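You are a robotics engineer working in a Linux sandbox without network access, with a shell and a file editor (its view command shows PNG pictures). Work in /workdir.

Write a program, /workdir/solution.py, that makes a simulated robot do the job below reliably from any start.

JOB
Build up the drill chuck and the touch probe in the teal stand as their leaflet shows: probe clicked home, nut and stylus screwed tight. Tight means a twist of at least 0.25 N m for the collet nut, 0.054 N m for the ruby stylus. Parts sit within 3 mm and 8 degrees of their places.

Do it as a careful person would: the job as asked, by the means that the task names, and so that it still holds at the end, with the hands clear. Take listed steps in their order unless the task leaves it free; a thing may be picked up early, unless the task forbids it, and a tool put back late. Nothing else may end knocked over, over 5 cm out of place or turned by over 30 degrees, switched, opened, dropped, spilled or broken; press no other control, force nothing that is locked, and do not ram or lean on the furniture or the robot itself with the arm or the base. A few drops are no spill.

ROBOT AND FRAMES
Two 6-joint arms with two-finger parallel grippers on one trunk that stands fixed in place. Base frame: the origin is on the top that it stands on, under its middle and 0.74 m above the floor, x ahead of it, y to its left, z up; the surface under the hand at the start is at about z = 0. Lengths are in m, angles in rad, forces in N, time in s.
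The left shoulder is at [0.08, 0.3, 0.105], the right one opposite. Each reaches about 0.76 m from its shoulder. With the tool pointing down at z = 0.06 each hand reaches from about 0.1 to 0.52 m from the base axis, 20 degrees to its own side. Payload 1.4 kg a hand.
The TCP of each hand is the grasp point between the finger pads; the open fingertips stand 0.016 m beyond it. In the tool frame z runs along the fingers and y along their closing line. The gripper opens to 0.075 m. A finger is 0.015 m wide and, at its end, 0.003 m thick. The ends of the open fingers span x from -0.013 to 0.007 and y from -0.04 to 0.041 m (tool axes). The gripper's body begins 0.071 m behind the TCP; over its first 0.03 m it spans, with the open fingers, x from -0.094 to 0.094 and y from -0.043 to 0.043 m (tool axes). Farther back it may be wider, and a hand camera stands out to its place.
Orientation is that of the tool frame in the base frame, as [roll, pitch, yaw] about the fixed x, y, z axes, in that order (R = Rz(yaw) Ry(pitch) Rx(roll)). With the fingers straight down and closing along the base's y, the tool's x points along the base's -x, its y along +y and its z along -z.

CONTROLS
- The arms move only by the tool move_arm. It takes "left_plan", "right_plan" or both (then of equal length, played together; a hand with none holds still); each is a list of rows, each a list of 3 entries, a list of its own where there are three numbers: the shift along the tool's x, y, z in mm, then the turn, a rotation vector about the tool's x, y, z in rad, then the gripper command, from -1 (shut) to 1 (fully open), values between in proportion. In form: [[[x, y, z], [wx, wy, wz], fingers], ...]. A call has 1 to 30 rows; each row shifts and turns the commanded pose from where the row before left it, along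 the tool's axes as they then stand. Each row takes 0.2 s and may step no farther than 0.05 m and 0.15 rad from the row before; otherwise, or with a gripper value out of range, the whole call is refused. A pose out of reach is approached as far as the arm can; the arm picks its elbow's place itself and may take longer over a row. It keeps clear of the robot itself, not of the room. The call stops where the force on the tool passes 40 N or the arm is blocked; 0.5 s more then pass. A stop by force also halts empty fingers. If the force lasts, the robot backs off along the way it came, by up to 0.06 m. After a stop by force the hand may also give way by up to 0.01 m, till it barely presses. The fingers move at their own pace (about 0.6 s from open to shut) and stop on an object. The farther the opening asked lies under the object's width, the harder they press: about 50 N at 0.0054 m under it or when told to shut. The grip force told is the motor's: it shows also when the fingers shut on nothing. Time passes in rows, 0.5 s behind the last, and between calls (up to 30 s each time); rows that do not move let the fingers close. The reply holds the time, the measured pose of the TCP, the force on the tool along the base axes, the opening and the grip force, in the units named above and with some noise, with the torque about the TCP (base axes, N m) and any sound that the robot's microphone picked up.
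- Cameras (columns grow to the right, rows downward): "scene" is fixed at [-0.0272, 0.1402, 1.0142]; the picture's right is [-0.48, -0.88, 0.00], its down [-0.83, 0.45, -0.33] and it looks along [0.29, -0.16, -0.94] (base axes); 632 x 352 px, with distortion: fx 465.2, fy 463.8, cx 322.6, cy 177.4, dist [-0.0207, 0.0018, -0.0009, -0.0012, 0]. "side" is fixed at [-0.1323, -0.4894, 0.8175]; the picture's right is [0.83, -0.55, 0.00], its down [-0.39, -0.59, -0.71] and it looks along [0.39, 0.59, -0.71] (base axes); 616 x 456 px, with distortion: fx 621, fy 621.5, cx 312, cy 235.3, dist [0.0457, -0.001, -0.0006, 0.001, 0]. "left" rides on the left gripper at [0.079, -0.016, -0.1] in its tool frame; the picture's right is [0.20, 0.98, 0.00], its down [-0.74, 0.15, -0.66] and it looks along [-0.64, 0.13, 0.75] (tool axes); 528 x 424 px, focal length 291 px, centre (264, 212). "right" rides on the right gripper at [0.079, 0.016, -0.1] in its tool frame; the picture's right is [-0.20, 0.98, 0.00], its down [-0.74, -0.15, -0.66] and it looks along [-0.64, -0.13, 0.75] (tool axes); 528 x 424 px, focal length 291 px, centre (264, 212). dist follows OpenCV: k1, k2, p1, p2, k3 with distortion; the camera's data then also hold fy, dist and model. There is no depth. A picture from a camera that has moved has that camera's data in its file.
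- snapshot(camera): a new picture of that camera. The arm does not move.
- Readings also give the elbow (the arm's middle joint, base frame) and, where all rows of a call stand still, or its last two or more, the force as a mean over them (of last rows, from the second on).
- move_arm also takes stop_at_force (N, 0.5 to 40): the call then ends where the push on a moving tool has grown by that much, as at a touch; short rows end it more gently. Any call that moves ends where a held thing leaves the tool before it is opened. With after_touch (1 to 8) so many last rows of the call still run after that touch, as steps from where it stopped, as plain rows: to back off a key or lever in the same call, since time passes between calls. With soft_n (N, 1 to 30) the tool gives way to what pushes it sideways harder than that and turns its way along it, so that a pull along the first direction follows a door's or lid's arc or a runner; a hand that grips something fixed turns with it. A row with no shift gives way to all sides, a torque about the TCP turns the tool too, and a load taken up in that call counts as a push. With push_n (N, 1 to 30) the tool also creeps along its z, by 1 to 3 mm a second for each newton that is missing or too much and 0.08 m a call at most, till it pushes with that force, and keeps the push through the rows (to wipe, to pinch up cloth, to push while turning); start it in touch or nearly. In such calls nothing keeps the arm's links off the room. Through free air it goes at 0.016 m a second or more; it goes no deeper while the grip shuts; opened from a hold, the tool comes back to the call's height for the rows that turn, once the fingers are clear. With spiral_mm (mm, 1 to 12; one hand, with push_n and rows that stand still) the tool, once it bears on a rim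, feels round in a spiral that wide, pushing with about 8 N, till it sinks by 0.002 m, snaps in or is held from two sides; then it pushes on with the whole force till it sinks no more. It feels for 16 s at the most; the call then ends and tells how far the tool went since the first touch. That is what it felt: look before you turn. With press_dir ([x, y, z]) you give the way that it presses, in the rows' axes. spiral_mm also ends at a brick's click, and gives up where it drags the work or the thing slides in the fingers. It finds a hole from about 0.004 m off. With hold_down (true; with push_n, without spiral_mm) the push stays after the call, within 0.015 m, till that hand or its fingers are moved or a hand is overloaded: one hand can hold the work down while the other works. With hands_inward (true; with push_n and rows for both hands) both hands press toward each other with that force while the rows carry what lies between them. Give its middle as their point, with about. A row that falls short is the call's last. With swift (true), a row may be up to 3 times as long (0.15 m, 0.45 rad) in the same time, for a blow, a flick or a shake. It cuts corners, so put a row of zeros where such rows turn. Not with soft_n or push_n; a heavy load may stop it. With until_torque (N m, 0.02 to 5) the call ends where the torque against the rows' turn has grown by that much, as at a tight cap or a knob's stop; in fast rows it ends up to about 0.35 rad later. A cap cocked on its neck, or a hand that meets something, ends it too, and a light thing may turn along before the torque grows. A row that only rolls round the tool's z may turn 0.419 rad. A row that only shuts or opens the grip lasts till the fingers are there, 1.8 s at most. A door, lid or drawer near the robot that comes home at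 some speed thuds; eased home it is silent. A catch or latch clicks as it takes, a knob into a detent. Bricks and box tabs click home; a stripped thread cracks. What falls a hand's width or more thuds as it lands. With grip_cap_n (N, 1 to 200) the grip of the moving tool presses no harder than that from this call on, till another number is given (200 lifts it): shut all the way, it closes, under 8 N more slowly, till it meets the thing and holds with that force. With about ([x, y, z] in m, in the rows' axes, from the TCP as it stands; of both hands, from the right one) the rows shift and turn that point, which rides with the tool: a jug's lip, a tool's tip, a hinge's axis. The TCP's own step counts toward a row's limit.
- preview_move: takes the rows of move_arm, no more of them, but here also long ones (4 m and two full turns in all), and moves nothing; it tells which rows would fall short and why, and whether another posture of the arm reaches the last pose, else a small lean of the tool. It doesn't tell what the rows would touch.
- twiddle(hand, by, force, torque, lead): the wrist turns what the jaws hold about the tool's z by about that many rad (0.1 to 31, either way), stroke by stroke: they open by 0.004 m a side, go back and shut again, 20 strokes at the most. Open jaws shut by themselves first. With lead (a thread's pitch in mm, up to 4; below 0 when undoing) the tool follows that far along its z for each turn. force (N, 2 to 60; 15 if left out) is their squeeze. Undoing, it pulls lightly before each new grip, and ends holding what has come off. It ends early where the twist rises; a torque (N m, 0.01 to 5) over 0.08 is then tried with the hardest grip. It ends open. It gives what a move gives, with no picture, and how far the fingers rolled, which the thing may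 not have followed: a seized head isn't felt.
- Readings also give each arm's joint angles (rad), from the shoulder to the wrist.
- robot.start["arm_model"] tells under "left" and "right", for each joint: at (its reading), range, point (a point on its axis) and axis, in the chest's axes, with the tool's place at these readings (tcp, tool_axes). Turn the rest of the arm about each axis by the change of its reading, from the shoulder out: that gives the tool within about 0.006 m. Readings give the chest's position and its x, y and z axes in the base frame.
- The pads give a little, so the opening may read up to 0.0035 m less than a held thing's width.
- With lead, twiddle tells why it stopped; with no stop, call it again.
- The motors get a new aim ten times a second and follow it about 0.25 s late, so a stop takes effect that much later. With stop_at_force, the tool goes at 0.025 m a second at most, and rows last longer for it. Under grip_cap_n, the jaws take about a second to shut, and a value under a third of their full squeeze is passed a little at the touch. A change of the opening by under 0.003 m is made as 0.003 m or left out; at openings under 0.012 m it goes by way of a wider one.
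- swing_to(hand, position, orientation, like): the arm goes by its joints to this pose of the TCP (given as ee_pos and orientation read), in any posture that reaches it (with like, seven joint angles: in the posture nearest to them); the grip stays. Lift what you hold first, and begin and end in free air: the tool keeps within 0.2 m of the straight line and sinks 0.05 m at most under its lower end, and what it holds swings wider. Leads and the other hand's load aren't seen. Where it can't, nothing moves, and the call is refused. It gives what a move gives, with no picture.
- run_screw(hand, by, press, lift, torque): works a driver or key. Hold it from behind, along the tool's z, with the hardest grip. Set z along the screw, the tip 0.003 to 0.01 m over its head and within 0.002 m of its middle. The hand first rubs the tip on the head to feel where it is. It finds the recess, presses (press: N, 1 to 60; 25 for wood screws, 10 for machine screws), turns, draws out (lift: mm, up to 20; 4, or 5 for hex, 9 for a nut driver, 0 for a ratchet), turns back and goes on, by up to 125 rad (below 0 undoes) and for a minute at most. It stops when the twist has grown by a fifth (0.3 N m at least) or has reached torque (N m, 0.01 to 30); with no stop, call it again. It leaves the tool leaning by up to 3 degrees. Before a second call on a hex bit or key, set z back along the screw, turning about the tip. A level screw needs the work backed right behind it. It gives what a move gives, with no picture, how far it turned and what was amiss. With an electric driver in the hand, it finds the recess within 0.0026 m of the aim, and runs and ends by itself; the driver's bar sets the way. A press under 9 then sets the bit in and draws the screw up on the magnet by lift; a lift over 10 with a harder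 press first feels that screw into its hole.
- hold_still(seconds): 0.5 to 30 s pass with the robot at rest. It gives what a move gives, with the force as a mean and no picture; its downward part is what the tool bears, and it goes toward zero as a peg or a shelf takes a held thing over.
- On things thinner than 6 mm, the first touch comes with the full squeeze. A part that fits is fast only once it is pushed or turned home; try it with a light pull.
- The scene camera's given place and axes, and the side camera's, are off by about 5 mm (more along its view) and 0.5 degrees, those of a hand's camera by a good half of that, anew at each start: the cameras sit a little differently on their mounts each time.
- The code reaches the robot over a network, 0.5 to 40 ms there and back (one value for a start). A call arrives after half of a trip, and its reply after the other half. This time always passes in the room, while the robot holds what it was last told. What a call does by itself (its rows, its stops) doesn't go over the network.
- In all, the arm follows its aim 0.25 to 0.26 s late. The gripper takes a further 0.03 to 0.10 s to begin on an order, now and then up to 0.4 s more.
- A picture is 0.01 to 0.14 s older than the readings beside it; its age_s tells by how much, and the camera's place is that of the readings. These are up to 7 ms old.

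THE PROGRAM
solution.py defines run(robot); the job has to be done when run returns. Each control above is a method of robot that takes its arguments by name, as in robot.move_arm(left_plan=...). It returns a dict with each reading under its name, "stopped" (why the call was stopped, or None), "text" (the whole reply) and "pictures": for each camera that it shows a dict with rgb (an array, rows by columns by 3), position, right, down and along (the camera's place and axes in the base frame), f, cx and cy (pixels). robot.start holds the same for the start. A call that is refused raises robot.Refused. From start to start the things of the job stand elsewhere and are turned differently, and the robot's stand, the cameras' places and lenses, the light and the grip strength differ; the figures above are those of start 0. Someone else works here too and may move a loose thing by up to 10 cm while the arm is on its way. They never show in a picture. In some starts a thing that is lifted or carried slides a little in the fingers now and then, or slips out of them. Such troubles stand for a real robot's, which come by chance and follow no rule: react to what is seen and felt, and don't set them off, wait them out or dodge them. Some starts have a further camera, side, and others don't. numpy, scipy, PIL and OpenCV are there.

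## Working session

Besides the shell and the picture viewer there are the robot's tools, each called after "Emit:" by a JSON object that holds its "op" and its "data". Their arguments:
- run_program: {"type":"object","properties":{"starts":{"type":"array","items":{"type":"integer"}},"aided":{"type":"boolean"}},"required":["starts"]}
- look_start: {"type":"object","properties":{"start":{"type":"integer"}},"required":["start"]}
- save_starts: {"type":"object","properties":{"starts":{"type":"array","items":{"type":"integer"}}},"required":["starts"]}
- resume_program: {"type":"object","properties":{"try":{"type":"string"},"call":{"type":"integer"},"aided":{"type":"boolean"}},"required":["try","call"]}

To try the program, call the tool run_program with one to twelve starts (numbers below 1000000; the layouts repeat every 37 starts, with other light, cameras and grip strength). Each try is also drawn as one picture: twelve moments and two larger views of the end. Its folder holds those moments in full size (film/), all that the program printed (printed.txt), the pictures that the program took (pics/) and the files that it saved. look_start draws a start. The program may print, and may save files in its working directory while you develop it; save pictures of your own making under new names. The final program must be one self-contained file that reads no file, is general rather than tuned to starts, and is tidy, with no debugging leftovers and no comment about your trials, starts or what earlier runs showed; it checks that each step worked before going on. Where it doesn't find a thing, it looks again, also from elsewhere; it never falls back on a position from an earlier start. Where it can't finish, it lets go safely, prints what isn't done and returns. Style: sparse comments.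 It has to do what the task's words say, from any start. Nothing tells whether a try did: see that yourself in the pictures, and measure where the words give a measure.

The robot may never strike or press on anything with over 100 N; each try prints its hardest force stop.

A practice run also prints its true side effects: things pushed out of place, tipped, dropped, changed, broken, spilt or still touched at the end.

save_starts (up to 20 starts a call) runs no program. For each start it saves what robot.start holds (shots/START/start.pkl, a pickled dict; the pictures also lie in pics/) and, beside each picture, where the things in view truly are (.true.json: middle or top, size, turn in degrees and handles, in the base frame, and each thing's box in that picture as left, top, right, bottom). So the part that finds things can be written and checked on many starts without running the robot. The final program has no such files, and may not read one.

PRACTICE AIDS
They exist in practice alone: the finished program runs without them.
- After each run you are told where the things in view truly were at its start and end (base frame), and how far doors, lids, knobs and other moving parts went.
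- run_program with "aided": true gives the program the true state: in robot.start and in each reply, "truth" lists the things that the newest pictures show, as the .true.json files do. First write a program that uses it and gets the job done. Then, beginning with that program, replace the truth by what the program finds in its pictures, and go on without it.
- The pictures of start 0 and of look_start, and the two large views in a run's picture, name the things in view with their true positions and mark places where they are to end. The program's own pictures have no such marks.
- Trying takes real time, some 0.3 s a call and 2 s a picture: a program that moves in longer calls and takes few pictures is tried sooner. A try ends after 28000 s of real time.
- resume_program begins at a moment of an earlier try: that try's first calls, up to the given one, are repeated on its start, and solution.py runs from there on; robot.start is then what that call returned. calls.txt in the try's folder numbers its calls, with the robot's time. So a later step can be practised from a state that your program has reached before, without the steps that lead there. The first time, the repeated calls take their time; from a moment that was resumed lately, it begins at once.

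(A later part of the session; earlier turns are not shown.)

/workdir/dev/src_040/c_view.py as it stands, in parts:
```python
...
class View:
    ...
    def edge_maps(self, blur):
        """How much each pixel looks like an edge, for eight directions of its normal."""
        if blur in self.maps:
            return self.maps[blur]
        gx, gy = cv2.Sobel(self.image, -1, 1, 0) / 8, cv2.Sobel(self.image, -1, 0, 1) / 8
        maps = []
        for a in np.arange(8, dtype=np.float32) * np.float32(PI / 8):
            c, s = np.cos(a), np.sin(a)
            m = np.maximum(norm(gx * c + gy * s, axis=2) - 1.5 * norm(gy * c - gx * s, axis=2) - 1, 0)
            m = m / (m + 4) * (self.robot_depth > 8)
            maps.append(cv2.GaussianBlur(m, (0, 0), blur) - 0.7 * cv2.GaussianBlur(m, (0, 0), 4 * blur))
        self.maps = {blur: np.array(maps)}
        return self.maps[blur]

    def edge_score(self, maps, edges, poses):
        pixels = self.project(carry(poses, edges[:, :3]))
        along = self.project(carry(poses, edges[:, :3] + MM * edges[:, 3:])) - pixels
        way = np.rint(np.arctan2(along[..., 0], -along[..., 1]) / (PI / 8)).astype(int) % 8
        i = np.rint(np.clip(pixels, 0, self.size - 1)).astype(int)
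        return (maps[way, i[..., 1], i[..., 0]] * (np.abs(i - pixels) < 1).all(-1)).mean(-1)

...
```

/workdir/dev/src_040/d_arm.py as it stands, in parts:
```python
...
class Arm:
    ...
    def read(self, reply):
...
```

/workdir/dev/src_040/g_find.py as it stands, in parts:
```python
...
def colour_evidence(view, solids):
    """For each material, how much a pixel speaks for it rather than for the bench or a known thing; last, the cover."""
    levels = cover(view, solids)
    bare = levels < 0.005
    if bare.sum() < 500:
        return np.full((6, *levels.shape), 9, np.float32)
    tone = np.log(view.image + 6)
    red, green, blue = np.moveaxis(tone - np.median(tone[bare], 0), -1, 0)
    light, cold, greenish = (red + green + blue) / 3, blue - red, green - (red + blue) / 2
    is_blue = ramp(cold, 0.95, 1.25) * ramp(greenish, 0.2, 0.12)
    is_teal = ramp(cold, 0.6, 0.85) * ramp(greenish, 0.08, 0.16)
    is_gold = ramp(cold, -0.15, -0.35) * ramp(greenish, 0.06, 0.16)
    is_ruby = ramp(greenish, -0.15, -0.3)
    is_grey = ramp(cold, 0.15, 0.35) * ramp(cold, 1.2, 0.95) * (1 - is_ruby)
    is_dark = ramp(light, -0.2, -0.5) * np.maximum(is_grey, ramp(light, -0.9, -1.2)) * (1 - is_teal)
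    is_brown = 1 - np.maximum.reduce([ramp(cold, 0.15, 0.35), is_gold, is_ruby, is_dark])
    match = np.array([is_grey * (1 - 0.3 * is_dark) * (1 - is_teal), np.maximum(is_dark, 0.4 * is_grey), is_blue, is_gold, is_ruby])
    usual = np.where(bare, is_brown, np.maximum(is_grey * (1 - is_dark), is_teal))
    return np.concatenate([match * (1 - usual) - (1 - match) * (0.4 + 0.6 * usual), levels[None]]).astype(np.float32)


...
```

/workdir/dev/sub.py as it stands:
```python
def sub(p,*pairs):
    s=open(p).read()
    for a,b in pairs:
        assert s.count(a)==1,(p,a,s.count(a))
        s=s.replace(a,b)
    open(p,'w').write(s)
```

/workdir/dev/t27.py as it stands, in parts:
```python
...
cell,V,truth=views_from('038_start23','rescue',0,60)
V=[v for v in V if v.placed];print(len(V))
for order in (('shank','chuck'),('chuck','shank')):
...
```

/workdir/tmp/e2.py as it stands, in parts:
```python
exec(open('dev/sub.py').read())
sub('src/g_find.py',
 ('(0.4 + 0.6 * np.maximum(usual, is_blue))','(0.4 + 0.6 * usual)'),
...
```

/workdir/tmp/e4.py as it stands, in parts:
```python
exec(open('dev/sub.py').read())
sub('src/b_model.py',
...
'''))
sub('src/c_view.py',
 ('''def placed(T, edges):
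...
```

Emit:
{"op": "run_program", "data": {"starts": [69,71,73,40,55,62,64,66,38,39,41,43], "aided": true}}

```text
start 69: the program ran to its end; ended at 1865 s after 1060 calls; force stops 0; side effects: none; picture: runs/040_start69/film.png
truly, at the start (base frame, m): collet chuck middle [0.125, 0.088, 0.022], turned -87.0 degrees; gold collet middle [-0.003, -0.149, 0.016], turned 125.0 degrees; twist drill middle [0.199, -0.14, 0.052], turned -90.0 degrees; probe shank middle [0.332, 0.101, 0.022], turned -100.0 degrees; collet nut middle [0.247, -0.089, 0.032], turned -90.0 degrees; touch probe middle [0.094, -0.053, 0.02], turned -74.0 degrees; ruby stylus middle [0.261, -0.14, 0.047], turned -90.0 degrees; aluminium billet middle [0.301, -0.3, 0.018], turned -2.0 degrees; brass wedge middle [0.303, -0.219, 0.016], turned -87.0 degrees; leaflet middle [0.514, -0.48, 0.133], turned -90.0 degrees; fixed jaw middle [0.21, -0.302, 0.011], turned -92.0 degrees; sliding jaw middle [0.21, -0.238, 0.011], turned -92.0 degrees; leaflet middle [0.516, 0.0, 0.133], turned -88.0 degrees; aluminium billet middle [0.301, -0.66, 0.018], turned 2.0 degrees
truly, at the end (base frame, m): collet chuck middle [0.257, 0.117, 0.071], turned -92.0 degrees; gold collet middle [0.257, 0.117, 0.124], turned 124.0 degrees; twist drill middle [0.257, 0.117, 0.156], turned -40.0 degrees; probe shank middle [0.257, 0.023, 0.064], turned -92.0 degrees; collet nut middle [0.257, 0.117, 0.133], turned -136.0 degrees; touch probe middle [0.257, 0.023, 0.132], turned 138.0 degrees; ruby stylus middle [0.257, 0.023, 0.187], turned -152.0 degrees; fixed jaw middle [0.21, -0.302, 0.011], turned -92.0 degrees; aluminium billet middle [0.301, -0.3, 0.018], turned -2.0 degrees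; sliding jaw middle [0.21, -0.238, 0.011], turned -92.0 degrees; brass wedge middle [0.303, -0.219, 0.016], turned -87.0 degrees; fixed jaw middle [0.21, -0.658, 0.011], turned 92.0 degrees; leaflet middle [0.514, -0.48, 0.133], turned -90.0 degrees; aluminium billet middle [0.301, -0.66, 0.018], turned 2.0 degrees; sliding jaw middle [0.21, -0.722, 0.011], turned 92.0 degrees

start 71: the program ran to its end; ended at 1859 s after 1008 calls; force stops 0; side effects: none; picture: runs/040_start71/film.png
truly, at the start (base frame, m): collet chuck middle [0.234, 0.408, 0.019], turned -6.0 degrees; gold collet middle [0.141, 0.178, 0.016], turned -124.0 degrees; twist drill middle [0.199, -0.04, 0.052], turned -90.0 degrees; probe shank middle [0.361, 0.089, 0.02], turned 116.0 degrees; collet nut middle [0.261, 0.019, 0.032], turned -92.0 degrees; touch probe middle [0.099, 0.136, 0.02], turned -17.0 degrees; ruby stylus middle [0.261, -0.04, 0.047], turned -90.0 degrees; leaflet middle [0.514, -0.38, 0.133], turned -90.0 degrees; leaflet middle [0.514, 0.17, 0.133], turned -90.0 degrees; aluminium billet middle [0.301, -0.2, 0.018], turned -2.0 degrees; brass wedge middle [0.303, -0.119, 0.016], turned -87.0 degrees; fixed jaw middle [0.21, -0.202, 0.011], turned -92.0 degrees; sliding jaw middle [0.21, -0.138, 0.011], turned -92.0 degrees; aluminium billet middle [0.301, -0.56, 0.018], turned 2.0 degrees; fixed jaw middle [0.21, -0.558, 0.011], turned 92.0 degrees; sliding jaw middle [0.21, -0.622, 0.011], turned 92.0 degrees
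truly, at the end (base frame, m): collet chuck middle [0.257, 0.217, 0.071], turned -92.0 degrees; gold collet middle [0.257, 0.217, 0.124], turned -116.0 degrees; twist drill middle [0.257, 0.217, 0.156], turned -30.0 degrees; probe shank middle [0.257, 0.123, 0.064], turned -92.0 degrees; collet nut middle [0.257, 0.217, 0.133], turned -145.0 degrees; touch probe middle [0.257, 0.123, 0.132], turned 81.0 degrees; ruby stylus middle [0.257, 0.123, 0.187], turned -92.0 degrees; fixed jaw middle [0.21, -0.558, 0.011], turned 92.0 degrees; aluminium billet middle [0.301, -0.56, 0.018], turned 2.0 degrees; fixed jaw middle [0.21, -0.202, 0.011], turned -92.0 degrees; leaflet middle [0.514, -0.38, 0.133], turned -90.0 degrees; aluminium billet middle [0.301, -0.2, 0.018], turned -2.0 degrees; sliding jaw middle [0.21, -0.138, 0.011], turned -92.0 degrees; brass wedge middle [0.303, -0.119, 0.016], turned -87.0 degrees; leaflet middle [0.514, 0.17, 0.133], turned -90.0 degrees

start 73: the program ran to its end; ended at 1397 s after 942 calls; force stops 0; side effects: none; picture: runs/040_start73/film.png
truly, at the start (base frame, m): collet chuck middle [0.415, 0.008, 0.023], turned 19.0 degrees; gold collet middle [0.086, -0.148, 0.016], turned -146.0 degrees; twist drill middle [0.199, -0.14, 0.052], turned -90.0 degrees; probe shank middle [0.196, 0.076, 0.017], turned -104.0 degrees; collet nut middle [0.25, -0.085, 0.032], turned -77.0 degrees; touch probe middle [0.354, 0.108, 0.02], turned -11.0 degrees; ruby stylus middle [0.261, -0.14, 0.047], turned -90.0 degrees; aluminium billet middle [0.301, -0.3, 0.018], turned -2.0 degrees; brass wedge middle [0.303, -0.219, 0.016], turned -87.0 degrees; leaflet middle [0.514, -0.48, 0.133], turned -90.0 degrees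; fixed jaw middle [0.21, -0.302, 0.011], turned -92.0 degrees; sliding jaw middle [0.21, -0.238, 0.011], turned -92.0 degrees; leaflet middle [0.522, 0.081, 0.133], turned -88.0 degrees; aluminium billet middle [0.301, -0.66, 0.018], turned 2.0 degrees; fixed jaw middle [0.21, -0.658, 0.011], turned 92.0 degrees
truly, at the end (base frame, m): collet chuck middle [0.257, 0.117, 0.071], turned 88.0 degrees; twist drill middle [0.257, 0.117, 0.156], turned -71.0 degrees; probe shank middle [0.257, 0.023, 0.064], turned 88.0 degrees; collet nut middle [0.257, 0.117, 0.133], turned -98.0 degrees; touch probe middle [0.257, 0.023, 0.132], turned -148.0 degrees; ruby stylus middle [0.257, 0.023, 0.187], turned -83.0 degrees; fixed jaw middle [0.21, -0.302, 0.011], turned -92.0 degrees; aluminium billet middle [0.301, -0.3, 0.018], turned -2.0 degrees; sliding jaw middle [0.21, -0.238, 0.011], turned -92.0 degrees; brass wedge middle [0.303, -0.219, 0.016], turned -87.0 degrees; leaflet middle [0.514, -0.48, 0.133], turned -90.0 degrees; fixed jaw middle [0.21, -0.658, 0.011], turned 92.0 degrees; aluminium billet middle [0.301, -0.66, 0.018], turned 2.0 degrees; sliding jaw middle [0.21, -0.722, 0.011], turned 92.0 degrees

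start 40: the program ran to its end; ended at 1473 s after 991 calls; force stops 0; side effects: none; picture: runs/040_start40/film.png
truly, at the start (base frame, m): collet chuck middle [0.122, 0.168, 0.019], turned 24.0 degrees; gold collet middle [0.375, 0.179, 0.016], turned 25.0 degrees; twist drill middle [0.199, -0.14, 0.052], turned -90.0 degrees; probe shank middle [0.169, 0.11, 0.02], turned -62.0 degrees; collet nut middle [0.254, -0.084, 0.032], turned -82.0 degrees; touch probe middle [0.351, -0.027, 0.02], turned -49.0 degrees; ruby stylus middle [0.261, -0.14, 0.047], turned -90.0 degrees; aluminium billet middle [0.301, -0.3, 0.018], turned -2.0 degrees; brass wedge middle [0.303, -0.219, 0.016], turned -87.0 degrees; leaflet middle [0.517, 0.14, 0.133], turned -88.0 degrees; leaflet middle [0.514, -0.48, 0.133], turned -90.0 degrees; fixed jaw middle [0.21, -0.302, 0.011], turned -92.0 degrees; sliding jaw middle [0.21, -0.238, 0.011], turned -92.0 degrees; aluminium billet middle [0.301, -0.66, 0.018], turned 2.0 degrees; fixed jaw middle [0.21, -0.658, 0.011], turned 92.0 degrees
truly, at the end (base frame, m): collet chuck middle [0.257, 0.117, 0.071], turned 88.0 degrees; gold collet middle [0.257, 0.117, 0.124], turned -34.0 degrees; twist drill middle [0.257, 0.117, 0.156], turned -40.0 degrees; probe shank middle [0.257, 0.023, 0.064], turned 88.0 degrees; collet nut middle [0.257, 0.117, 0.133], turned -117.0 degrees; touch probe middle [0.257, 0.023, 0.132], turned 145.0 degrees; ruby stylus middle [0.257, 0.023, 0.187], turned 28.0 degrees; fixed jaw middle [0.21, -0.302, 0.011], turned -92.0 degrees; aluminium billet middle [0.301, -0.3, 0.018], turned -2.0 degrees; sliding jaw middle [0.21, -0.238, 0.011], turned -92.0 degrees;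 brass wedge middle [0.303, -0.219, 0.016], turned -87.0 degrees; fixed jaw middle [0.21, -0.658, 0.011], turned 92.0 degrees; leaflet middle [0.514, -0.48, 0.133], turned -90.0 degrees; aluminium billet middle [0.301, -0.66, 0.018], turned 2.0 degrees; sliding jaw middle [0.21, -0.722, 0.011], turned 92.0 degrees

start 55: the program ran to its end; ended at 1662 s after 953 calls; force stops 0; side effects: none; picture: runs/040_start55/film.png
truly, at the start (base frame, m): collet chuck middle [0.248, 0.505, 0.022], turned 14.0 degrees; gold collet middle [0.379, 0.159, 0.016], turned -161.0 degrees; twist drill middle [0.199, 0.06, 0.052], turned -90.0 degrees; probe shank middle [0.372, 0.358, 0.018], turned 141.0 degrees; collet nut middle [0.25, 0.105, 0.032], turned -89.0 degrees; touch probe middle [0.355, 0.238, 0.02], turned -100.0 degrees; ruby stylus middle [0.261, 0.06, 0.047], turned -90.0 degrees; leaflet middle [0.514, -0.28, 0.133], turned -90.0 degrees; leaflet middle [0.521, 0.284, 0.133], turned -90.0 degrees; aluminium billet middle [0.301, -0.46, 0.018], turned 2.0 degrees; aluminium billet middle [0.301, -0.1, 0.018], turned -2.0 degrees; fixed jaw middle [0.21, -0.458, 0.011], turned 92.0 degrees; fixed jaw middle [0.21, -0.102, 0.011], turned -92.0 degrees; brass wedge middle [0.303, -0.019, 0.016], turned -87.0 degrees; sliding jaw middle [0.21, -0.522, 0.011], turned 92.0 degrees; sliding jaw middle [0.21, -0.038, 0.011], turned -92.0 degrees
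truly, at the end (base frame, m): collet chuck middle [0.257, 0.317, 0.071], turned -92.0 degrees; gold collet middle [0.257, 0.317, 0.124], turned -87.0 degrees; twist drill middle [0.257, 0.317, 0.156], turned -11.0 degrees; probe shank middle [0.257, 0.223, 0.064], turned -92.0 degrees; collet nut middle [0.257, 0.317, 0.133], turned -45.0 degrees; touch probe middle [0.257, 0.223, 0.132], turned -169.0 degrees; ruby stylus middle [0.257, 0.223, 0.187], turned 43.0 degrees; fixed jaw middle [0.21, -0.458, 0.011], turned 92.0 degrees; aluminium billet middle [0.301, -0.46, 0.018], turned 2.0 degrees; sliding jaw middle [0.21, -0.522, 0.011], turned 92.0 degrees; leaflet middle [0.521, 0.284, 0.133], turned -90.0 degrees; leaflet middle [0.514, -0.28, 0.133], turned -90.0 degrees; fixed jaw middle [0.21, -0.102, 0.011], turned -92.0 degrees; aluminium billet middle [0.301, -0.1, 0.018], turned -2.0 degrees

start 62: the program ran to its end; ended at 1156 s after 508 calls; force stops 0; side effects: none; picture: runs/040_start62/film.png
truly, at the start (base frame, m): collet chuck middle [0.223, 0.311, 0.022], turned 18.0 degrees; gold collet middle [0.116, -0.233, 0.016], turned 11.0 degrees; twist drill middle [0.199, -0.14, 0.052], turned -90.0 degrees; probe shank middle [0.397, -0.038, 0.023], turned 173.0 degrees; collet nut middle [0.262, -0.097, 0.032], turned -91.0 degrees; touch probe middle [0.132, 0.095, 0.02], turned 91.0 degrees; ruby stylus middle [0.261, -0.14, 0.047], turned -90.0 degrees; aluminium billet middle [0.301, -0.3, 0.018], turned -2.0 degrees; brass wedge middle [0.303, -0.219, 0.016], turned -87.0 degrees; leaflet middle [0.514, -0.48, 0.133], turned -90.0 degrees; fixed jaw middle [0.21, -0.302, 0.011], turned -92.0 degrees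; sliding jaw middle [0.21, -0.238, 0.011], turned -92.0 degrees; leaflet middle [0.493, 0.129, 0.133], turned -83.0 degrees; aluminium billet middle [0.301, -0.66, 0.018], turned 2.0 degrees
truly, at the end (base frame, m): collet chuck middle [0.257, 0.117, 0.071], turned -92.0 degrees; gold collet middle [0.136, -0.281, 0.011], turned 4.0 degrees; twist drill middle [0.199, -0.14, 0.052], turned -90.0 degrees; probe shank middle [0.257, 0.023, 0.064], turned -90.0 degrees; collet nut middle [0.262, -0.097, 0.032], turned -91.0 degrees; touch probe middle [0.132, 0.095, 0.02], turned 91.0 degrees; ruby stylus middle [0.261, -0.14, 0.047], turned -90.0 degrees; fixed jaw middle [0.21, -0.302, 0.011], turned -92.0 degrees; aluminium billet middle [0.301, -0.3, 0.018], turned -2.0 degrees; sliding jaw middle [0.21, -0.238, 0.011], turned -92.0 degrees; brass wedge middle [0.303, -0.219, 0.016], turned -87.0 degrees; leaflet middle [0.514, -0.48, 0.133], turned -90.0 degrees; fixed jaw middle [0.21, -0.658, 0.011], turned 92.0 degrees; aluminium billet middle [0.301, -0.66, 0.018], turned 2.0 degrees; sliding jaw middle [0.21, -0.722, 0.011], turned 92.0 degrees
Stopped because the hands can't get at the collet. Not built in: collet, drill, nut, probe, stylus.

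start 64: the program ran to its end; ended at 1942 s after 1108 calls; force stops 0; side effects: none; picture: runs/040_start64/film.png
truly, at the start (base frame, m): collet chuck middle [0.357, 0.091, 0.022], turned -37.0 degrees; gold collet middle [0.114, 0.151, 0.016], turned 67.0 degrees; twist drill middle [0.199, -0.19, 0.052], turned -90.0 degrees; probe shank middle [0.375, 0.255, 0.02], turned 9.0 degrees; collet nut middle [0.269, -0.144, 0.032], turned -86.0 degrees; touch probe middle [0.382, -0.183, 0.02], turned 107.0 degrees; ruby stylus middle [0.261, -0.19, 0.047], turned -90.0 degrees; brass wedge middle [0.303, -0.269, 0.016], turned -87.0 degrees; aluminium billet middle [0.301, -0.35, 0.018], turned -2.0 degrees; sliding jaw middle [0.21, -0.288, 0.011], turned -92.0 degrees; fixed jaw middle [0.21, -0.352, 0.011], turned -92.0 degrees; leaflet middle [0.514, -0.53, 0.133], turned -90.0 degrees; leaflet middle [0.514, 0.02, 0.133], turned -90.0 degrees; aluminium billet middle [0.301, -0.71, 0.018], turned 2.0 degrees
truly, at the end (base frame, m): collet chuck middle [0.257, 0.067, 0.071], turned 88.0 degrees; gold collet middle [0.257, 0.067, 0.124], turned -34.0 degrees; twist drill middle [0.257, 0.067, 0.156], turned -48.0 degrees; probe shank middle [0.257, -0.027, 0.064], turned -92.0 degrees; collet nut middle [0.257, 0.067, 0.133], turned -120.0 degrees; touch probe middle [0.257, -0.027, 0.132], turned 125.0 degrees; ruby stylus middle [0.257, -0.027, 0.187], turned -134.0 degrees; fixed jaw middle [0.21, -0.352, 0.011], turned -92.0 degrees; aluminium billet middle [0.301, -0.35, 0.018], turned -2.0 degrees; sliding jaw middle [0.21, -0.288, 0.011], turned -92.0 degrees; brass wedge middle [0.303, -0.269, 0.016], turned -87.0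 degrees; leaflet middle [0.514, -0.53, 0.133], turned -90.0 degrees; fixed jaw middle [0.21, -0.708, 0.011], turned 92.0 degrees; aluminium billet middle [0.301, -0.71, 0.018], turned 2.0 degrees; sliding jaw middle [0.21, -0.772, 0.011], turned 92.0 degrees

start 66: the program ran to its end; ended at 1645 s after 1149 calls; force stops 0; side effects: none; picture: runs/040_start66/film.png
truly, at the start (base frame, m): collet chuck middle [0.144, 0.006, 0.022], turned 177.0 degrees; gold collet middle [0.344, 0.17, 0.016], turned -68.0 degrees; twist drill middle [0.199, -0.14, 0.052], turned -90.0 degrees; probe shank middle [0.162, 0.175, 0.02], turned -135.0 degrees; collet nut middle [0.256, -0.094, 0.032], turned -84.0 degrees; touch probe middle [0.258, 0.192, 0.02], turned 83.0 degrees; ruby stylus middle [0.261, -0.14, 0.047], turned -90.0 degrees; aluminium billet middle [0.301, -0.3, 0.018], turned -2.0 degrees; brass wedge middle [0.303, -0.219, 0.016], turned -87.0 degrees; leaflet middle [0.514, -0.48, 0.133], turned -90.0 degrees; fixed jaw middle [0.21, -0.302, 0.011], turned -92.0 degrees; leaflet middle [0.502, 0.178, 0.133], turned -82.0 degrees; sliding jaw middle [0.21, -0.238, 0.011], turned -92.0 degrees; aluminium billet middle [0.301, -0.66, 0.018], turned 2.0 degrees; fixed jaw middle [0.21, -0.658, 0.011], turned 92.0 degrees
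truly, at the end (base frame, m): collet chuck middle [0.257, 0.117, 0.071], turned -92.0 degrees; gold collet middle [0.257, 0.117, 0.124], turned -68.0 degrees; twist drill middle [0.257, 0.117, 0.156], turned -39.0 degrees; probe shank middle [0.257, 0.023, 0.064], turned -92.0 degrees; collet nut middle [0.257, 0.117, 0.133], turned -93.0 degrees; touch probe middle [0.257, 0.023, 0.132], turned 163.0 degrees; ruby stylus middle [0.257, 0.023, 0.187], turned -120.0 degrees; fixed jaw middle [0.21, -0.302, 0.011], turned -92.0 degrees; aluminium billet middle [0.301, -0.3, 0.018], turned -2.0 degrees; sliding jaw middle [0.21, -0.238, 0.011], turned -92.0 degrees; brass wedge middle [0.303, -0.219, 0.016], turned -87.0 degrees; fixed jaw middle [0.21, -0.658, 0.011], turned 92.0 degrees; leaflet middle [0.514, -0.48, 0.133], turned -90.0 degrees; aluminium billet middle [0.301, -0.66, 0.018], turned 2.0 degrees; sliding jaw middle [0.21, -0.722, 0.011], turned 92.0 degrees; leaflet middle [0.502, 0.178, 0.133], turned -82.0 degrees

start 38: the program ran to its end; ended at 1368 s after 961 calls; force stops 0; side effects: none; picture: runs/040_start38/film.png
truly, at the start (base frame, m): collet chuck middle [0.334, 0.361, 0.022], turned -171.0 degrees; gold collet middle [0.126, -0.058, 0.016], turned 114.0 degrees; twist drill middle [0.199, -0.14, 0.052], turned -90.0 degrees; probe shank middle [0.331, 0.089, 0.02], turned -50.0 degrees; collet nut middle [0.269, -0.089, 0.032], turned -97.0 degrees; touch probe middle [0.368, 0.198, 0.02], turned 58.0 degrees; ruby stylus middle [0.261, -0.14, 0.047], turned -90.0 degrees; aluminium billet middle [0.301, -0.3, 0.018], turned -2.0 degrees; brass wedge middle [0.303, -0.219, 0.016], turned -87.0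 degrees; leaflet middle [0.514, -0.48, 0.133], turned -90.0 degrees; fixed jaw middle [0.21, -0.302, 0.011], turned -92.0 degrees; sliding jaw middle [0.21, -0.238, 0.011], turned -92.0 degrees; leaflet middle [0.528, 0.075, 0.133], turned -91.0 degrees; aluminium billet middle [0.301, -0.66, 0.018], turned 2.0 degrees; fixed jaw middle [0.21, -0.658, 0.011], turned 92.0 degrees
truly, at the end (base frame, m): collet chuck middle [0.257, 0.117, 0.071], turned 88.0 degrees; twist drill middle [0.257, 0.118, 0.156], turned -69.0 degrees; probe shank middle [0.257, 0.023, 0.064], turned 88.0 degrees; collet nut middle [0.257, 0.117, 0.133], turned -113.0 degrees; touch probe middle [0.257, 0.023, 0.132], turned 84.0 degrees; ruby stylus middle [0.257, 0.023, 0.187], turned -133.0 degrees; fixed jaw middle [0.21, -0.302, 0.011], turned -92.0 degrees; aluminium billet middle [0.301, -0.3, 0.018], turned -2.0 degrees; sliding jaw middle [0.21, -0.238, 0.011], turned -92.0 degrees; brass wedge middle [0.303, -0.219, 0.016], turned -87.0 degrees; fixed jaw middle [0.21, -0.658, 0.011], turned 92.0 degrees; leaflet middle [0.514, -0.48, 0.133], turned -90.0 degrees; aluminium billet middle [0.301, -0.66, 0.018], turned 2.0 degrees; sliding jaw middle [0.21, -0.722, 0.011], turned 92.0 degrees

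start 39: the program ran to its end; ended at 1741 s after 997 calls; force stops 0; side effects: none; picture: runs/040_start39/film.png
truly, at the start (base frame, m): collet chuck middle [0.368, 0.175, 0.021], turned -38.0 degrees; gold collet middle [0.112, -0.121, 0.016], turned -25.0 degrees; twist drill middle [0.199, -0.14, 0.052], turned -90.0 degrees; probe shank middle [0.363, 0.075, 0.02], turned 86.0 degrees; collet nut middle [0.265, -0.083, 0.032], turned -80.0 degrees; touch probe middle [0.172, 0.144, 0.02], turned 100.0 degrees; ruby stylus middle [0.261, -0.14, 0.047], turned -90.0 degrees; aluminium billet middle [0.301, -0.3, 0.018], turned -2.0 degrees; brass wedge middle [0.303, -0.219, 0.016], turned -87.0 degrees; fixed jaw middle [0.21, -0.302, 0.011], turned -92.0 degrees; leaflet middle [0.514, -0.48, 0.133], turned -90.0 degrees; sliding jaw middle [0.21, -0.238, 0.011], turned -92.0 degrees; leaflet middle [0.507, 0.095, 0.133], turned -96.0 degrees; aluminium billet middle [0.301, -0.66, 0.018], turned 2.0 degrees; fixed jaw middle [0.21, -0.658, 0.011], turned 92.0 degrees
truly, at the end (base frame, m): collet chuck middle [0.257, 0.117, 0.071], turned -92.0 degrees; gold collet middle [0.257, 0.117, 0.124], turned 46.0 degrees; twist drill middle [0.257, 0.117, 0.156], turned -79.0 degrees; probe shank middle [0.257, 0.023, 0.064], turned -92.0 degrees; collet nut middle [0.257, 0.117, 0.133], turned -88.0 degrees; touch probe middle [0.257, 0.023, 0.132], turned 160.0 degrees; ruby stylus middle [0.257, 0.023, 0.187], turned 160.0 degrees; fixed jaw middle [0.21, -0.302, 0.011], turned -92.0 degrees; aluminium billet middle [0.301, -0.3, 0.018], turned -2.0 degrees; sliding jaw middle [0.21, -0.238, 0.011], turned -92.0 degrees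; fixed jaw middle [0.21, -0.658, 0.011], turned 92.0 degrees; brass wedge middle [0.303, -0.219, 0.016], turned -87.0 degrees; leaflet middle [0.514, -0.48, 0.133], turned -90.0 degrees; aluminium billet middle [0.301, -0.66, 0.018], turned 2.0 degrees; sliding jaw middle [0.21, -0.722, 0.011], turned 92.0 degrees

start 41: the program did not end by itself; ended at 114 s after 54 calls; force stops 0; side effects: none; picture: runs/040_start41/film.png
truly, at the start (base frame, m): collet chuck middle [0.362, 0.154, 0.022], turned -124.0 degrees; gold collet middle [0.156, 0.033, 0.016], turned 6.0 degrees; twist drill middle [0.199, -0.14, 0.052], turned -90.0 degrees; probe shank middle [0.406, 0.249, 0.018], turned 23.0 degrees; collet nut middle [0.251, -0.086, 0.032], turned -98.0 degrees; touch probe middle [0.353, -0.033, 0.02], turned 64.0 degrees; ruby stylus middle [0.261, -0.14, 0.047], turned -90.0 degrees; aluminium billet middle [0.301, -0.3, 0.018], turned -2.0 degrees; brass wedge middle [0.303, -0.219, 0.016], turned -87.0 degrees; leaflet middle [0.514, -0.48, 0.133], turned -90.0 degrees; fixed jaw middle [0.21, -0.302, 0.011], turned -92.0 degrees; sliding jaw middle [0.21, -0.238, 0.011], turned -92.0 degrees; leaflet middle [0.548, 0.058, 0.133], turned -92.0 degrees; aluminium billet middle [0.301, -0.66, 0.018], turned 2.0 degrees; fixed jaw middle [0.21, -0.658, 0.011], turned 92.0 degrees
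truly, at the end (base frame, m): collet chuck middle [0.362, 0.154, 0.022], turned -124.0 degrees; gold collet middle [0.156, 0.033, 0.016], turned 6.0 degrees; twist drill middle [0.199, -0.14, 0.052], turned -90.0 degrees; probe shank middle [0.406, 0.249, 0.018], turned 23.0 degrees; collet nut middle [0.251, -0.086, 0.032], turned -98.0 degrees; touch probe middle [0.353, -0.033, 0.02], turned 64.0 degrees; ruby stylus middle [0.261, -0.14, 0.047], turned -90.0 degrees; fixed jaw middle [0.21, -0.302, 0.011], turned -92.0 degrees; aluminium billet middle [0.301, -0.3, 0.018], turned -2.0 degrees; sliding jaw middle [0.21, -0.238, 0.011], turned -92.0 degrees; brass wedge middle [0.303, -0.219, 0.016], turned -87.0 degrees; leaflet middle [0.514, -0.48, 0.133], turned -90.0 degrees; fixed jaw middle [0.21, -0.658, 0.011], turned 92.0 degrees; aluminium billet middle [0.301, -0.66, 0.018], turned 2.0 degrees; sliding jaw middle [0.21, -0.722, 0.011], turned 92.0 degrees

start 43: the program ran to its end; ended at 1514 s after 1031 calls; force stops 0; side effects: none; picture: runs/040_start43/film.png
truly, at the start (base frame, m): collet chuck middle [0.33, 0.241, 0.022], turned -109.0 degrees; gold collet middle [0.137, 0.099, 0.016], turned -46.0 degrees; twist drill middle [0.199, -0.04, 0.052], turned -90.0 degrees; probe shank middle [0.342, 0.121, 0.02], turned -105.0 degrees; collet nut middle [0.275, 0.009, 0.032], turned -85.0 degrees; touch probe middle [0.058, 0.109, 0.02], turned -150.0 degrees; ruby stylus middle [0.261, -0.04, 0.047], turned -90.0 degrees; leaflet middle [0.514, -0.38, 0.133], turned -90.0 degrees; aluminium billet middle [0.301, -0.2, 0.018], turned -2.0 degrees; leaflet middle [0.516, 0.16, 0.133], turned -90.0 degrees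; brass wedge middle [0.303, -0.119, 0.016], turned -87.0 degrees; fixed jaw middle [0.21, -0.202, 0.011], turned -92.0 degrees; sliding jaw middle [0.21, -0.138, 0.011], turned -92.0 degrees; aluminium billet middle [0.301, -0.56, 0.018], turned 2.0 degrees; fixed jaw middle [0.21, -0.558, 0.011], turned 92.0 degrees; sliding jaw middle [0.21, -0.622, 0.011], turned 92.0 degrees
truly, at the end (base frame, m): collet chuck middle [0.257, 0.217, 0.071], turned -92.0 degrees; gold collet middle [0.257, 0.217, 0.124], turned -156.0 degrees; twist drill middle [0.257, 0.217, 0.156], turned -30.0 degrees; probe shank middle [0.257, 0.123, 0.064], turned 88.0 degrees; collet nut middle [0.257, 0.217, 0.133], turned -3.0 degrees; touch probe middle [0.257, 0.123, 0.132], turned 143.0 degrees; ruby stylus middle [0.257, 0.123, 0.187], turned -8.0 degrees; fixed jaw middle [0.21, -0.558, 0.011], turned 92.0 degrees; aluminium billet middle [0.301, -0.56, 0.018], turned 2.0 degrees; sliding jaw middle [0.21, -0.622, 0.011], turned 92.0 degrees; fixed jaw middle [0.21, -0.202, 0.011], turned -92.0 degrees; leaflet middle [0.514, -0.38, 0.133], turned -90.0 degrees; aluminium billet middle [0.301, -0.2, 0.018], turned -2.0 degrees; sliding jaw middle [0.21, -0.138, 0.011], turned -92.0 degrees; brass wedge middle [0.303, -0.119, 0.016], turned -87.0 degrees; leaflet middle [0.516, 0.16, 0.133], turned -90.0 degrees
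```

```bash
cd /workdir
cat runs/040_start41/printed.txt | tail -20; tail -8 runs/040_start41/dev.txt | cut -c1-170;  tail -5 runs/040_start41/calls.txt | cut -c1-200; ls -la runs/040_start41; free -m
for s in 69 71 73 40 55 62 64 66 38 39 43; do echo "== $s"; cat runs/040_start$s/printed.txt | head -5; grep -E "TROUBLE|shove |rescue [a-z]|no way|held up|travel stopped|put down|twist |END|search" runs/040_start$s/dev.txt | cut -c1-190; done
```

```text
     fit shank [163.9 181.2  21.6] [0.99 0.07 0.15] [   0.42    0.43    0.64 1692.  ]
     fit shank [164.9 181.2  21.1] [0.97 0.09 0.24] [   0.42    0.43    0.73 1728.  ]
     fit shank [164.8 181.2  21.3] [0.96 0.1  0.26] [   0.41    0.4     0.72 1732.  ]
     fit shank [164.9 181.2  21. ] [0.97 0.09 0.24] [   0.42    0.43    0.74 1729.  ]
     fit shank [164.8 181.1  21.4] [0.93 0.35 0.08] [   0.2     0.12    0.52 1712.  ]
     fit shank [164.9 181.2  21. ] [0.97 0.09 0.24] [   0.42    0.43    0.75 1718.  ]
     fit shank [165.  181.3  21. ] [0.97 0.09 0.24] [   0.42    0.43    0.75 1726.  ]
     fit shank [164.9 181.2  21. ] [0.97 0.09 0.24] [   0.42    0.43    0.75 1724.  ]
50 102.9 s snapshot
51 106.9 s move_arm
52 108.0 s hold_still
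53 108.0 s snapshot
54 113.8 s move_arm
total 1500
drwxr-xr-x   4 agent agent    4096 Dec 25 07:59 .
drwxr-xr-x 109 agent agent    4096 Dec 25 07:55 ..
-rw-r--r--   1 agent agent    1050 Jan  1  1970 calls.txt
-rw-r--r--   1 agent agent     986 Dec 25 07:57 dev.txt
drwxr-xr-x   2 agent agent    4096 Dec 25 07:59 film
-rw-r--r--   1 agent agent 1394260 Jan  1  1970 film.png
drwxr-xr-x   2 agent agent    4096 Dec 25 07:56 pics
-rw-r--r--   1 agent agent       0 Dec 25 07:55 printed.txt
-rw-r--r--   1 agent agent  114343 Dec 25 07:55 solution.py
               total        used        free      shared  buff/cache   available
Mem:            3984         370        3193          13         663        3614
Swap:              0           0           0
== 69
state before_rescue clock 124.5
  put down [-186.2   48.7   23. ] [ 0.98 -0.22  0.02] 16.6
 search chuck [-0.1862  0.0487  0.023 ]
  put down [126.4 304.8  22.9] [-0.32  0.94  0.07] 17.4
   twist 0.471 
TROUBLE probe 1294.0 the probe isn't where it was
 search probe [-0.1679 -0.1074  0.0199]
   twist 0.145 
END 1864.8 1060 2073
== 71
state before_rescue clock 194.7
 search chuck None
  put down [-11.  267.7  23. ] [-0.92  0.39  0.02] 15.9
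  put down [111.5   1.9  22.9] [0.17 0.98 0.07] 14.6
   twist 0.561 
   twist 0.168 
END 1859.0 1008 2028
== 73
state before_rescue clock 205.9
   twist 0.576 
   twist 0.123 
END 1396.7 942 1553
== 40
state before_rescue clock 111.8
  put down [-112.3   -5.    22.9] [ 0.22 -0.97  0.07] 15.9
TROUBLE nut 654.6 the nut slipped out of the fingers
 search nut [-0.0029 -0.1555  0.0728]
   twist 0.425 
   twist 0.121 
END 1472.8 991 1590
== 55
state before_rescue clock 110.8
  put down [-17.4 261.8  23. ] [-0.95  0.3   0.02] 15.9
   twist 0.508 
   twist 0.134 
END 1661.9 953 1916
== 62
Stopped because the hands can't get at the collet. Not built in: collet, drill, nut, probe, stylus.
state before_rescue clock 119.0
  shove True [ 0.3  2.8 -0.2  0.7 -4.3  0. ] collet left [-129.4 -295.    38.6] [-0.4  -0.62 -0.68] [-0.21  0.78 -0.59] [ 17.1 -47.    0. ] False
 search collet [-0.1243 -0.3509  0.0003]
  shove False [  0.5   2.8   0.5  44.8  25.7 -17.3] collet left [-130.5 -281.6   23.5] [-0.32 -0.56 -0.77] [-0.42  0.81 -0.41] [ 11.1 -16.6   0. ] False
 search collet [-0.1219 -0.3215  0.0095]
  shove True [-1.4  1.8 -0.1  3.2  6.8 49. ] collet left [-112.1 -312.1   32.2] [-0.02 -0.65 -0.76] [-0.22  0.74 -0.63] [-29.2 136.9   0. ] False
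 search collet [-0.1245 -0.3145  0.0094]
  shove False [-0.9  2.1 -0.6 -6.7  0.3 24.2] collet left [-131.4 -294.2   22.2] [-0.21 -0.71 -0.67] [-0.53  0.66 -0.54] [ 12.3 -27.3   0. ] False
 search collet [-0.1184 -0.3456  0.0103]
TROUBLE collet 695.3 the hands can't get at the collet
 search collet [-0.1223 -0.3381  0.0094]
TROUBLE collet 724.0 the hands can't get at the collet
 search collet [-0.1227 -0.3378  0.0103]
TROUBLE collet 771.3 the hands can't get at the collet
 search collet [-0.1224 -0.3378  0.0097]
TROUBLE collet 820.4 the hands can't get at the collet
 search collet [-0.121  -0.3394  0.0077]
TROUBLE collet 865.4 the hands can't get at the collet
 search collet [-0.1218 -0.3389  0.0087]
TROUBLE collet 911.4 the hands can't get at the collet
 search collet [-0.122  -0.3387  0.0085]
  shove True [ -1.2   0.6  -0.3 -20.4  -2.5   3.9] collet right [-108.4 -353.9   35.8] [-0.36 -0.14 -0.92] [-0.46  0.88  0.05] [-44.8 153.6   0. ] False
 search collet [-0.1668 -0.1836  0.0092]
TROUBLE collet 1122.2 the hands can't get at the collet
 search collet [-0.1204 -0.3362  0.0086]
TROUBLE collet 1155.7 the hands can't get at the collet
END 1155.7 508 1526
== 64
state before_rescue clock 106.5
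  put down [ 14.4 317.3  23. ] [-0.02  1.    0.02] 15.9
TROUBLE chuck 198.4 the chuck slipped out of the fingers
 search chuck [0.0173 0.318  0.07  ]
  put down [121.8 286.6  22.9] [-0.16  0.99  0.07] 17.4
TROUBLE collet 643.2 the collet slipped out of the fingers
 search collet [0.0153 0.1029 0.0939]
  shove False [-1.3 -1.2  1.2 -4.1 -2.4 35.6] collet left [ 23.4 121.5  33.3] [ 0.5   0.03 -0.86] [-0.86 -0.09 -0.5 ] [-108.7  -16.7    0. ] True
 search collet [-0.0695  0.094   0.0091]
  put down [-31.9 310.    9.5] [-0.25  0.96  0.1 ] 14.3
   twist 0.527 
   twist 0.115 
END 1941.5 1108 2186
== 66
state before_rescue clock 114.0
rescue probe 0.3
  put down [-76.9 330.   20. ] [ 0.92 -0.39  0.  ] 17.2
  put down [ 146.8 -167.9   23. ] [ 0.13 -0.99  0.02] 16.9
 search chuck [ 0.1468 -0.1679  0.023 ]
   twist 0.524 
   twist -0.008 
   twist 0.054 
   twist 0.125 
END 1645.2 1149 1740
== 38
state before_rescue clock 104.5
  put down [ 60.7 303.3  23. ] [-0.19  0.98  0.02] 17.4
   twist 0.513 
  put down [151.3 272.2  20. ] [-0.25  0.97  0.  ] 17.2
   twist 0.153 
END 1367.5 961 1530
== 39
state before_rescue clock 117.2
  put down [116.1 283.2  23. ] [-0.42  0.91  0.02] 17.4
   twist 0.498 
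  put down [-87.7 -44.   20. ] [-0.55  0.83  0.  ] 12.8
   twist 0.135 
END 1740.9 997 1948
== 43
state before_rescue clock 126.5
  put down [ 52.  297.4  23. ] [-0.6   0.8   0.02] 15.9
TROUBLE collet 494.8 the collet isn't where it was
 search collet [-0.0985 -0.0591  0.0033]
   twist 0.551 
  put down [-171.2 -295.6   20. ] [-0.99 -0.14  0.  ] 15.2
   twist 0.138 
END 1514.4 1031 1623
```

```bash
cd /workdir && sed -i 's/^V=\[v for v in V if v.placed\]/V=[v for v in V if v.placed or v.camera in cell.fixed_cameras]/' dev/t31.py && time python dev/t31.py && cat > tmp/e5.py <<'EOF'
exec(open('dev/sub.py').read())
sub('src/c_view.py',
 ('self.maps = {blur: np.array(maps)}','self.maps = {blur: np.array(maps, np.float16)}'),
 ('return (maps[way, i[..., 1], i[..., 0]] * (np.abs(i - pixels) < 1).all(-1)).mean(-1)','return (maps[way, i[..., 1], i[..., 0]].astype(float) * (np.abs(i - pixels) < 1).all(-1)).mean(-1)'))
sub('src/g_find.py',
 ('return np.full((6, *levels.shape), 9, np.float32)','return np.full((6, *levels.shape), 9, np.float16)'),
 ('levels[None]]).astype(np.float32)','levels[None]]).astype(np.float16)'))
EOF
python tmp/e5.py && time python dev/t31.py
```

```text
bare 10 10
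import 94 94
parts 100 100
views 16 253 253
leaflets 567 253
shank 567 261
nut 567 282
ways 567 282
places 567 282
shoves 567 282
bare 10 10
import 94 94
parts 100 101
views 16 253 253
leaflets 550 274
shank 550 267
nut 550 289
ways 550 289
places 550 289
shoves 550 289
real	0m28.882s
user	0m32.713s
sys	0m0.611s

real	0m29.240s
user	0m33.378s
sys	0m0.470s
```

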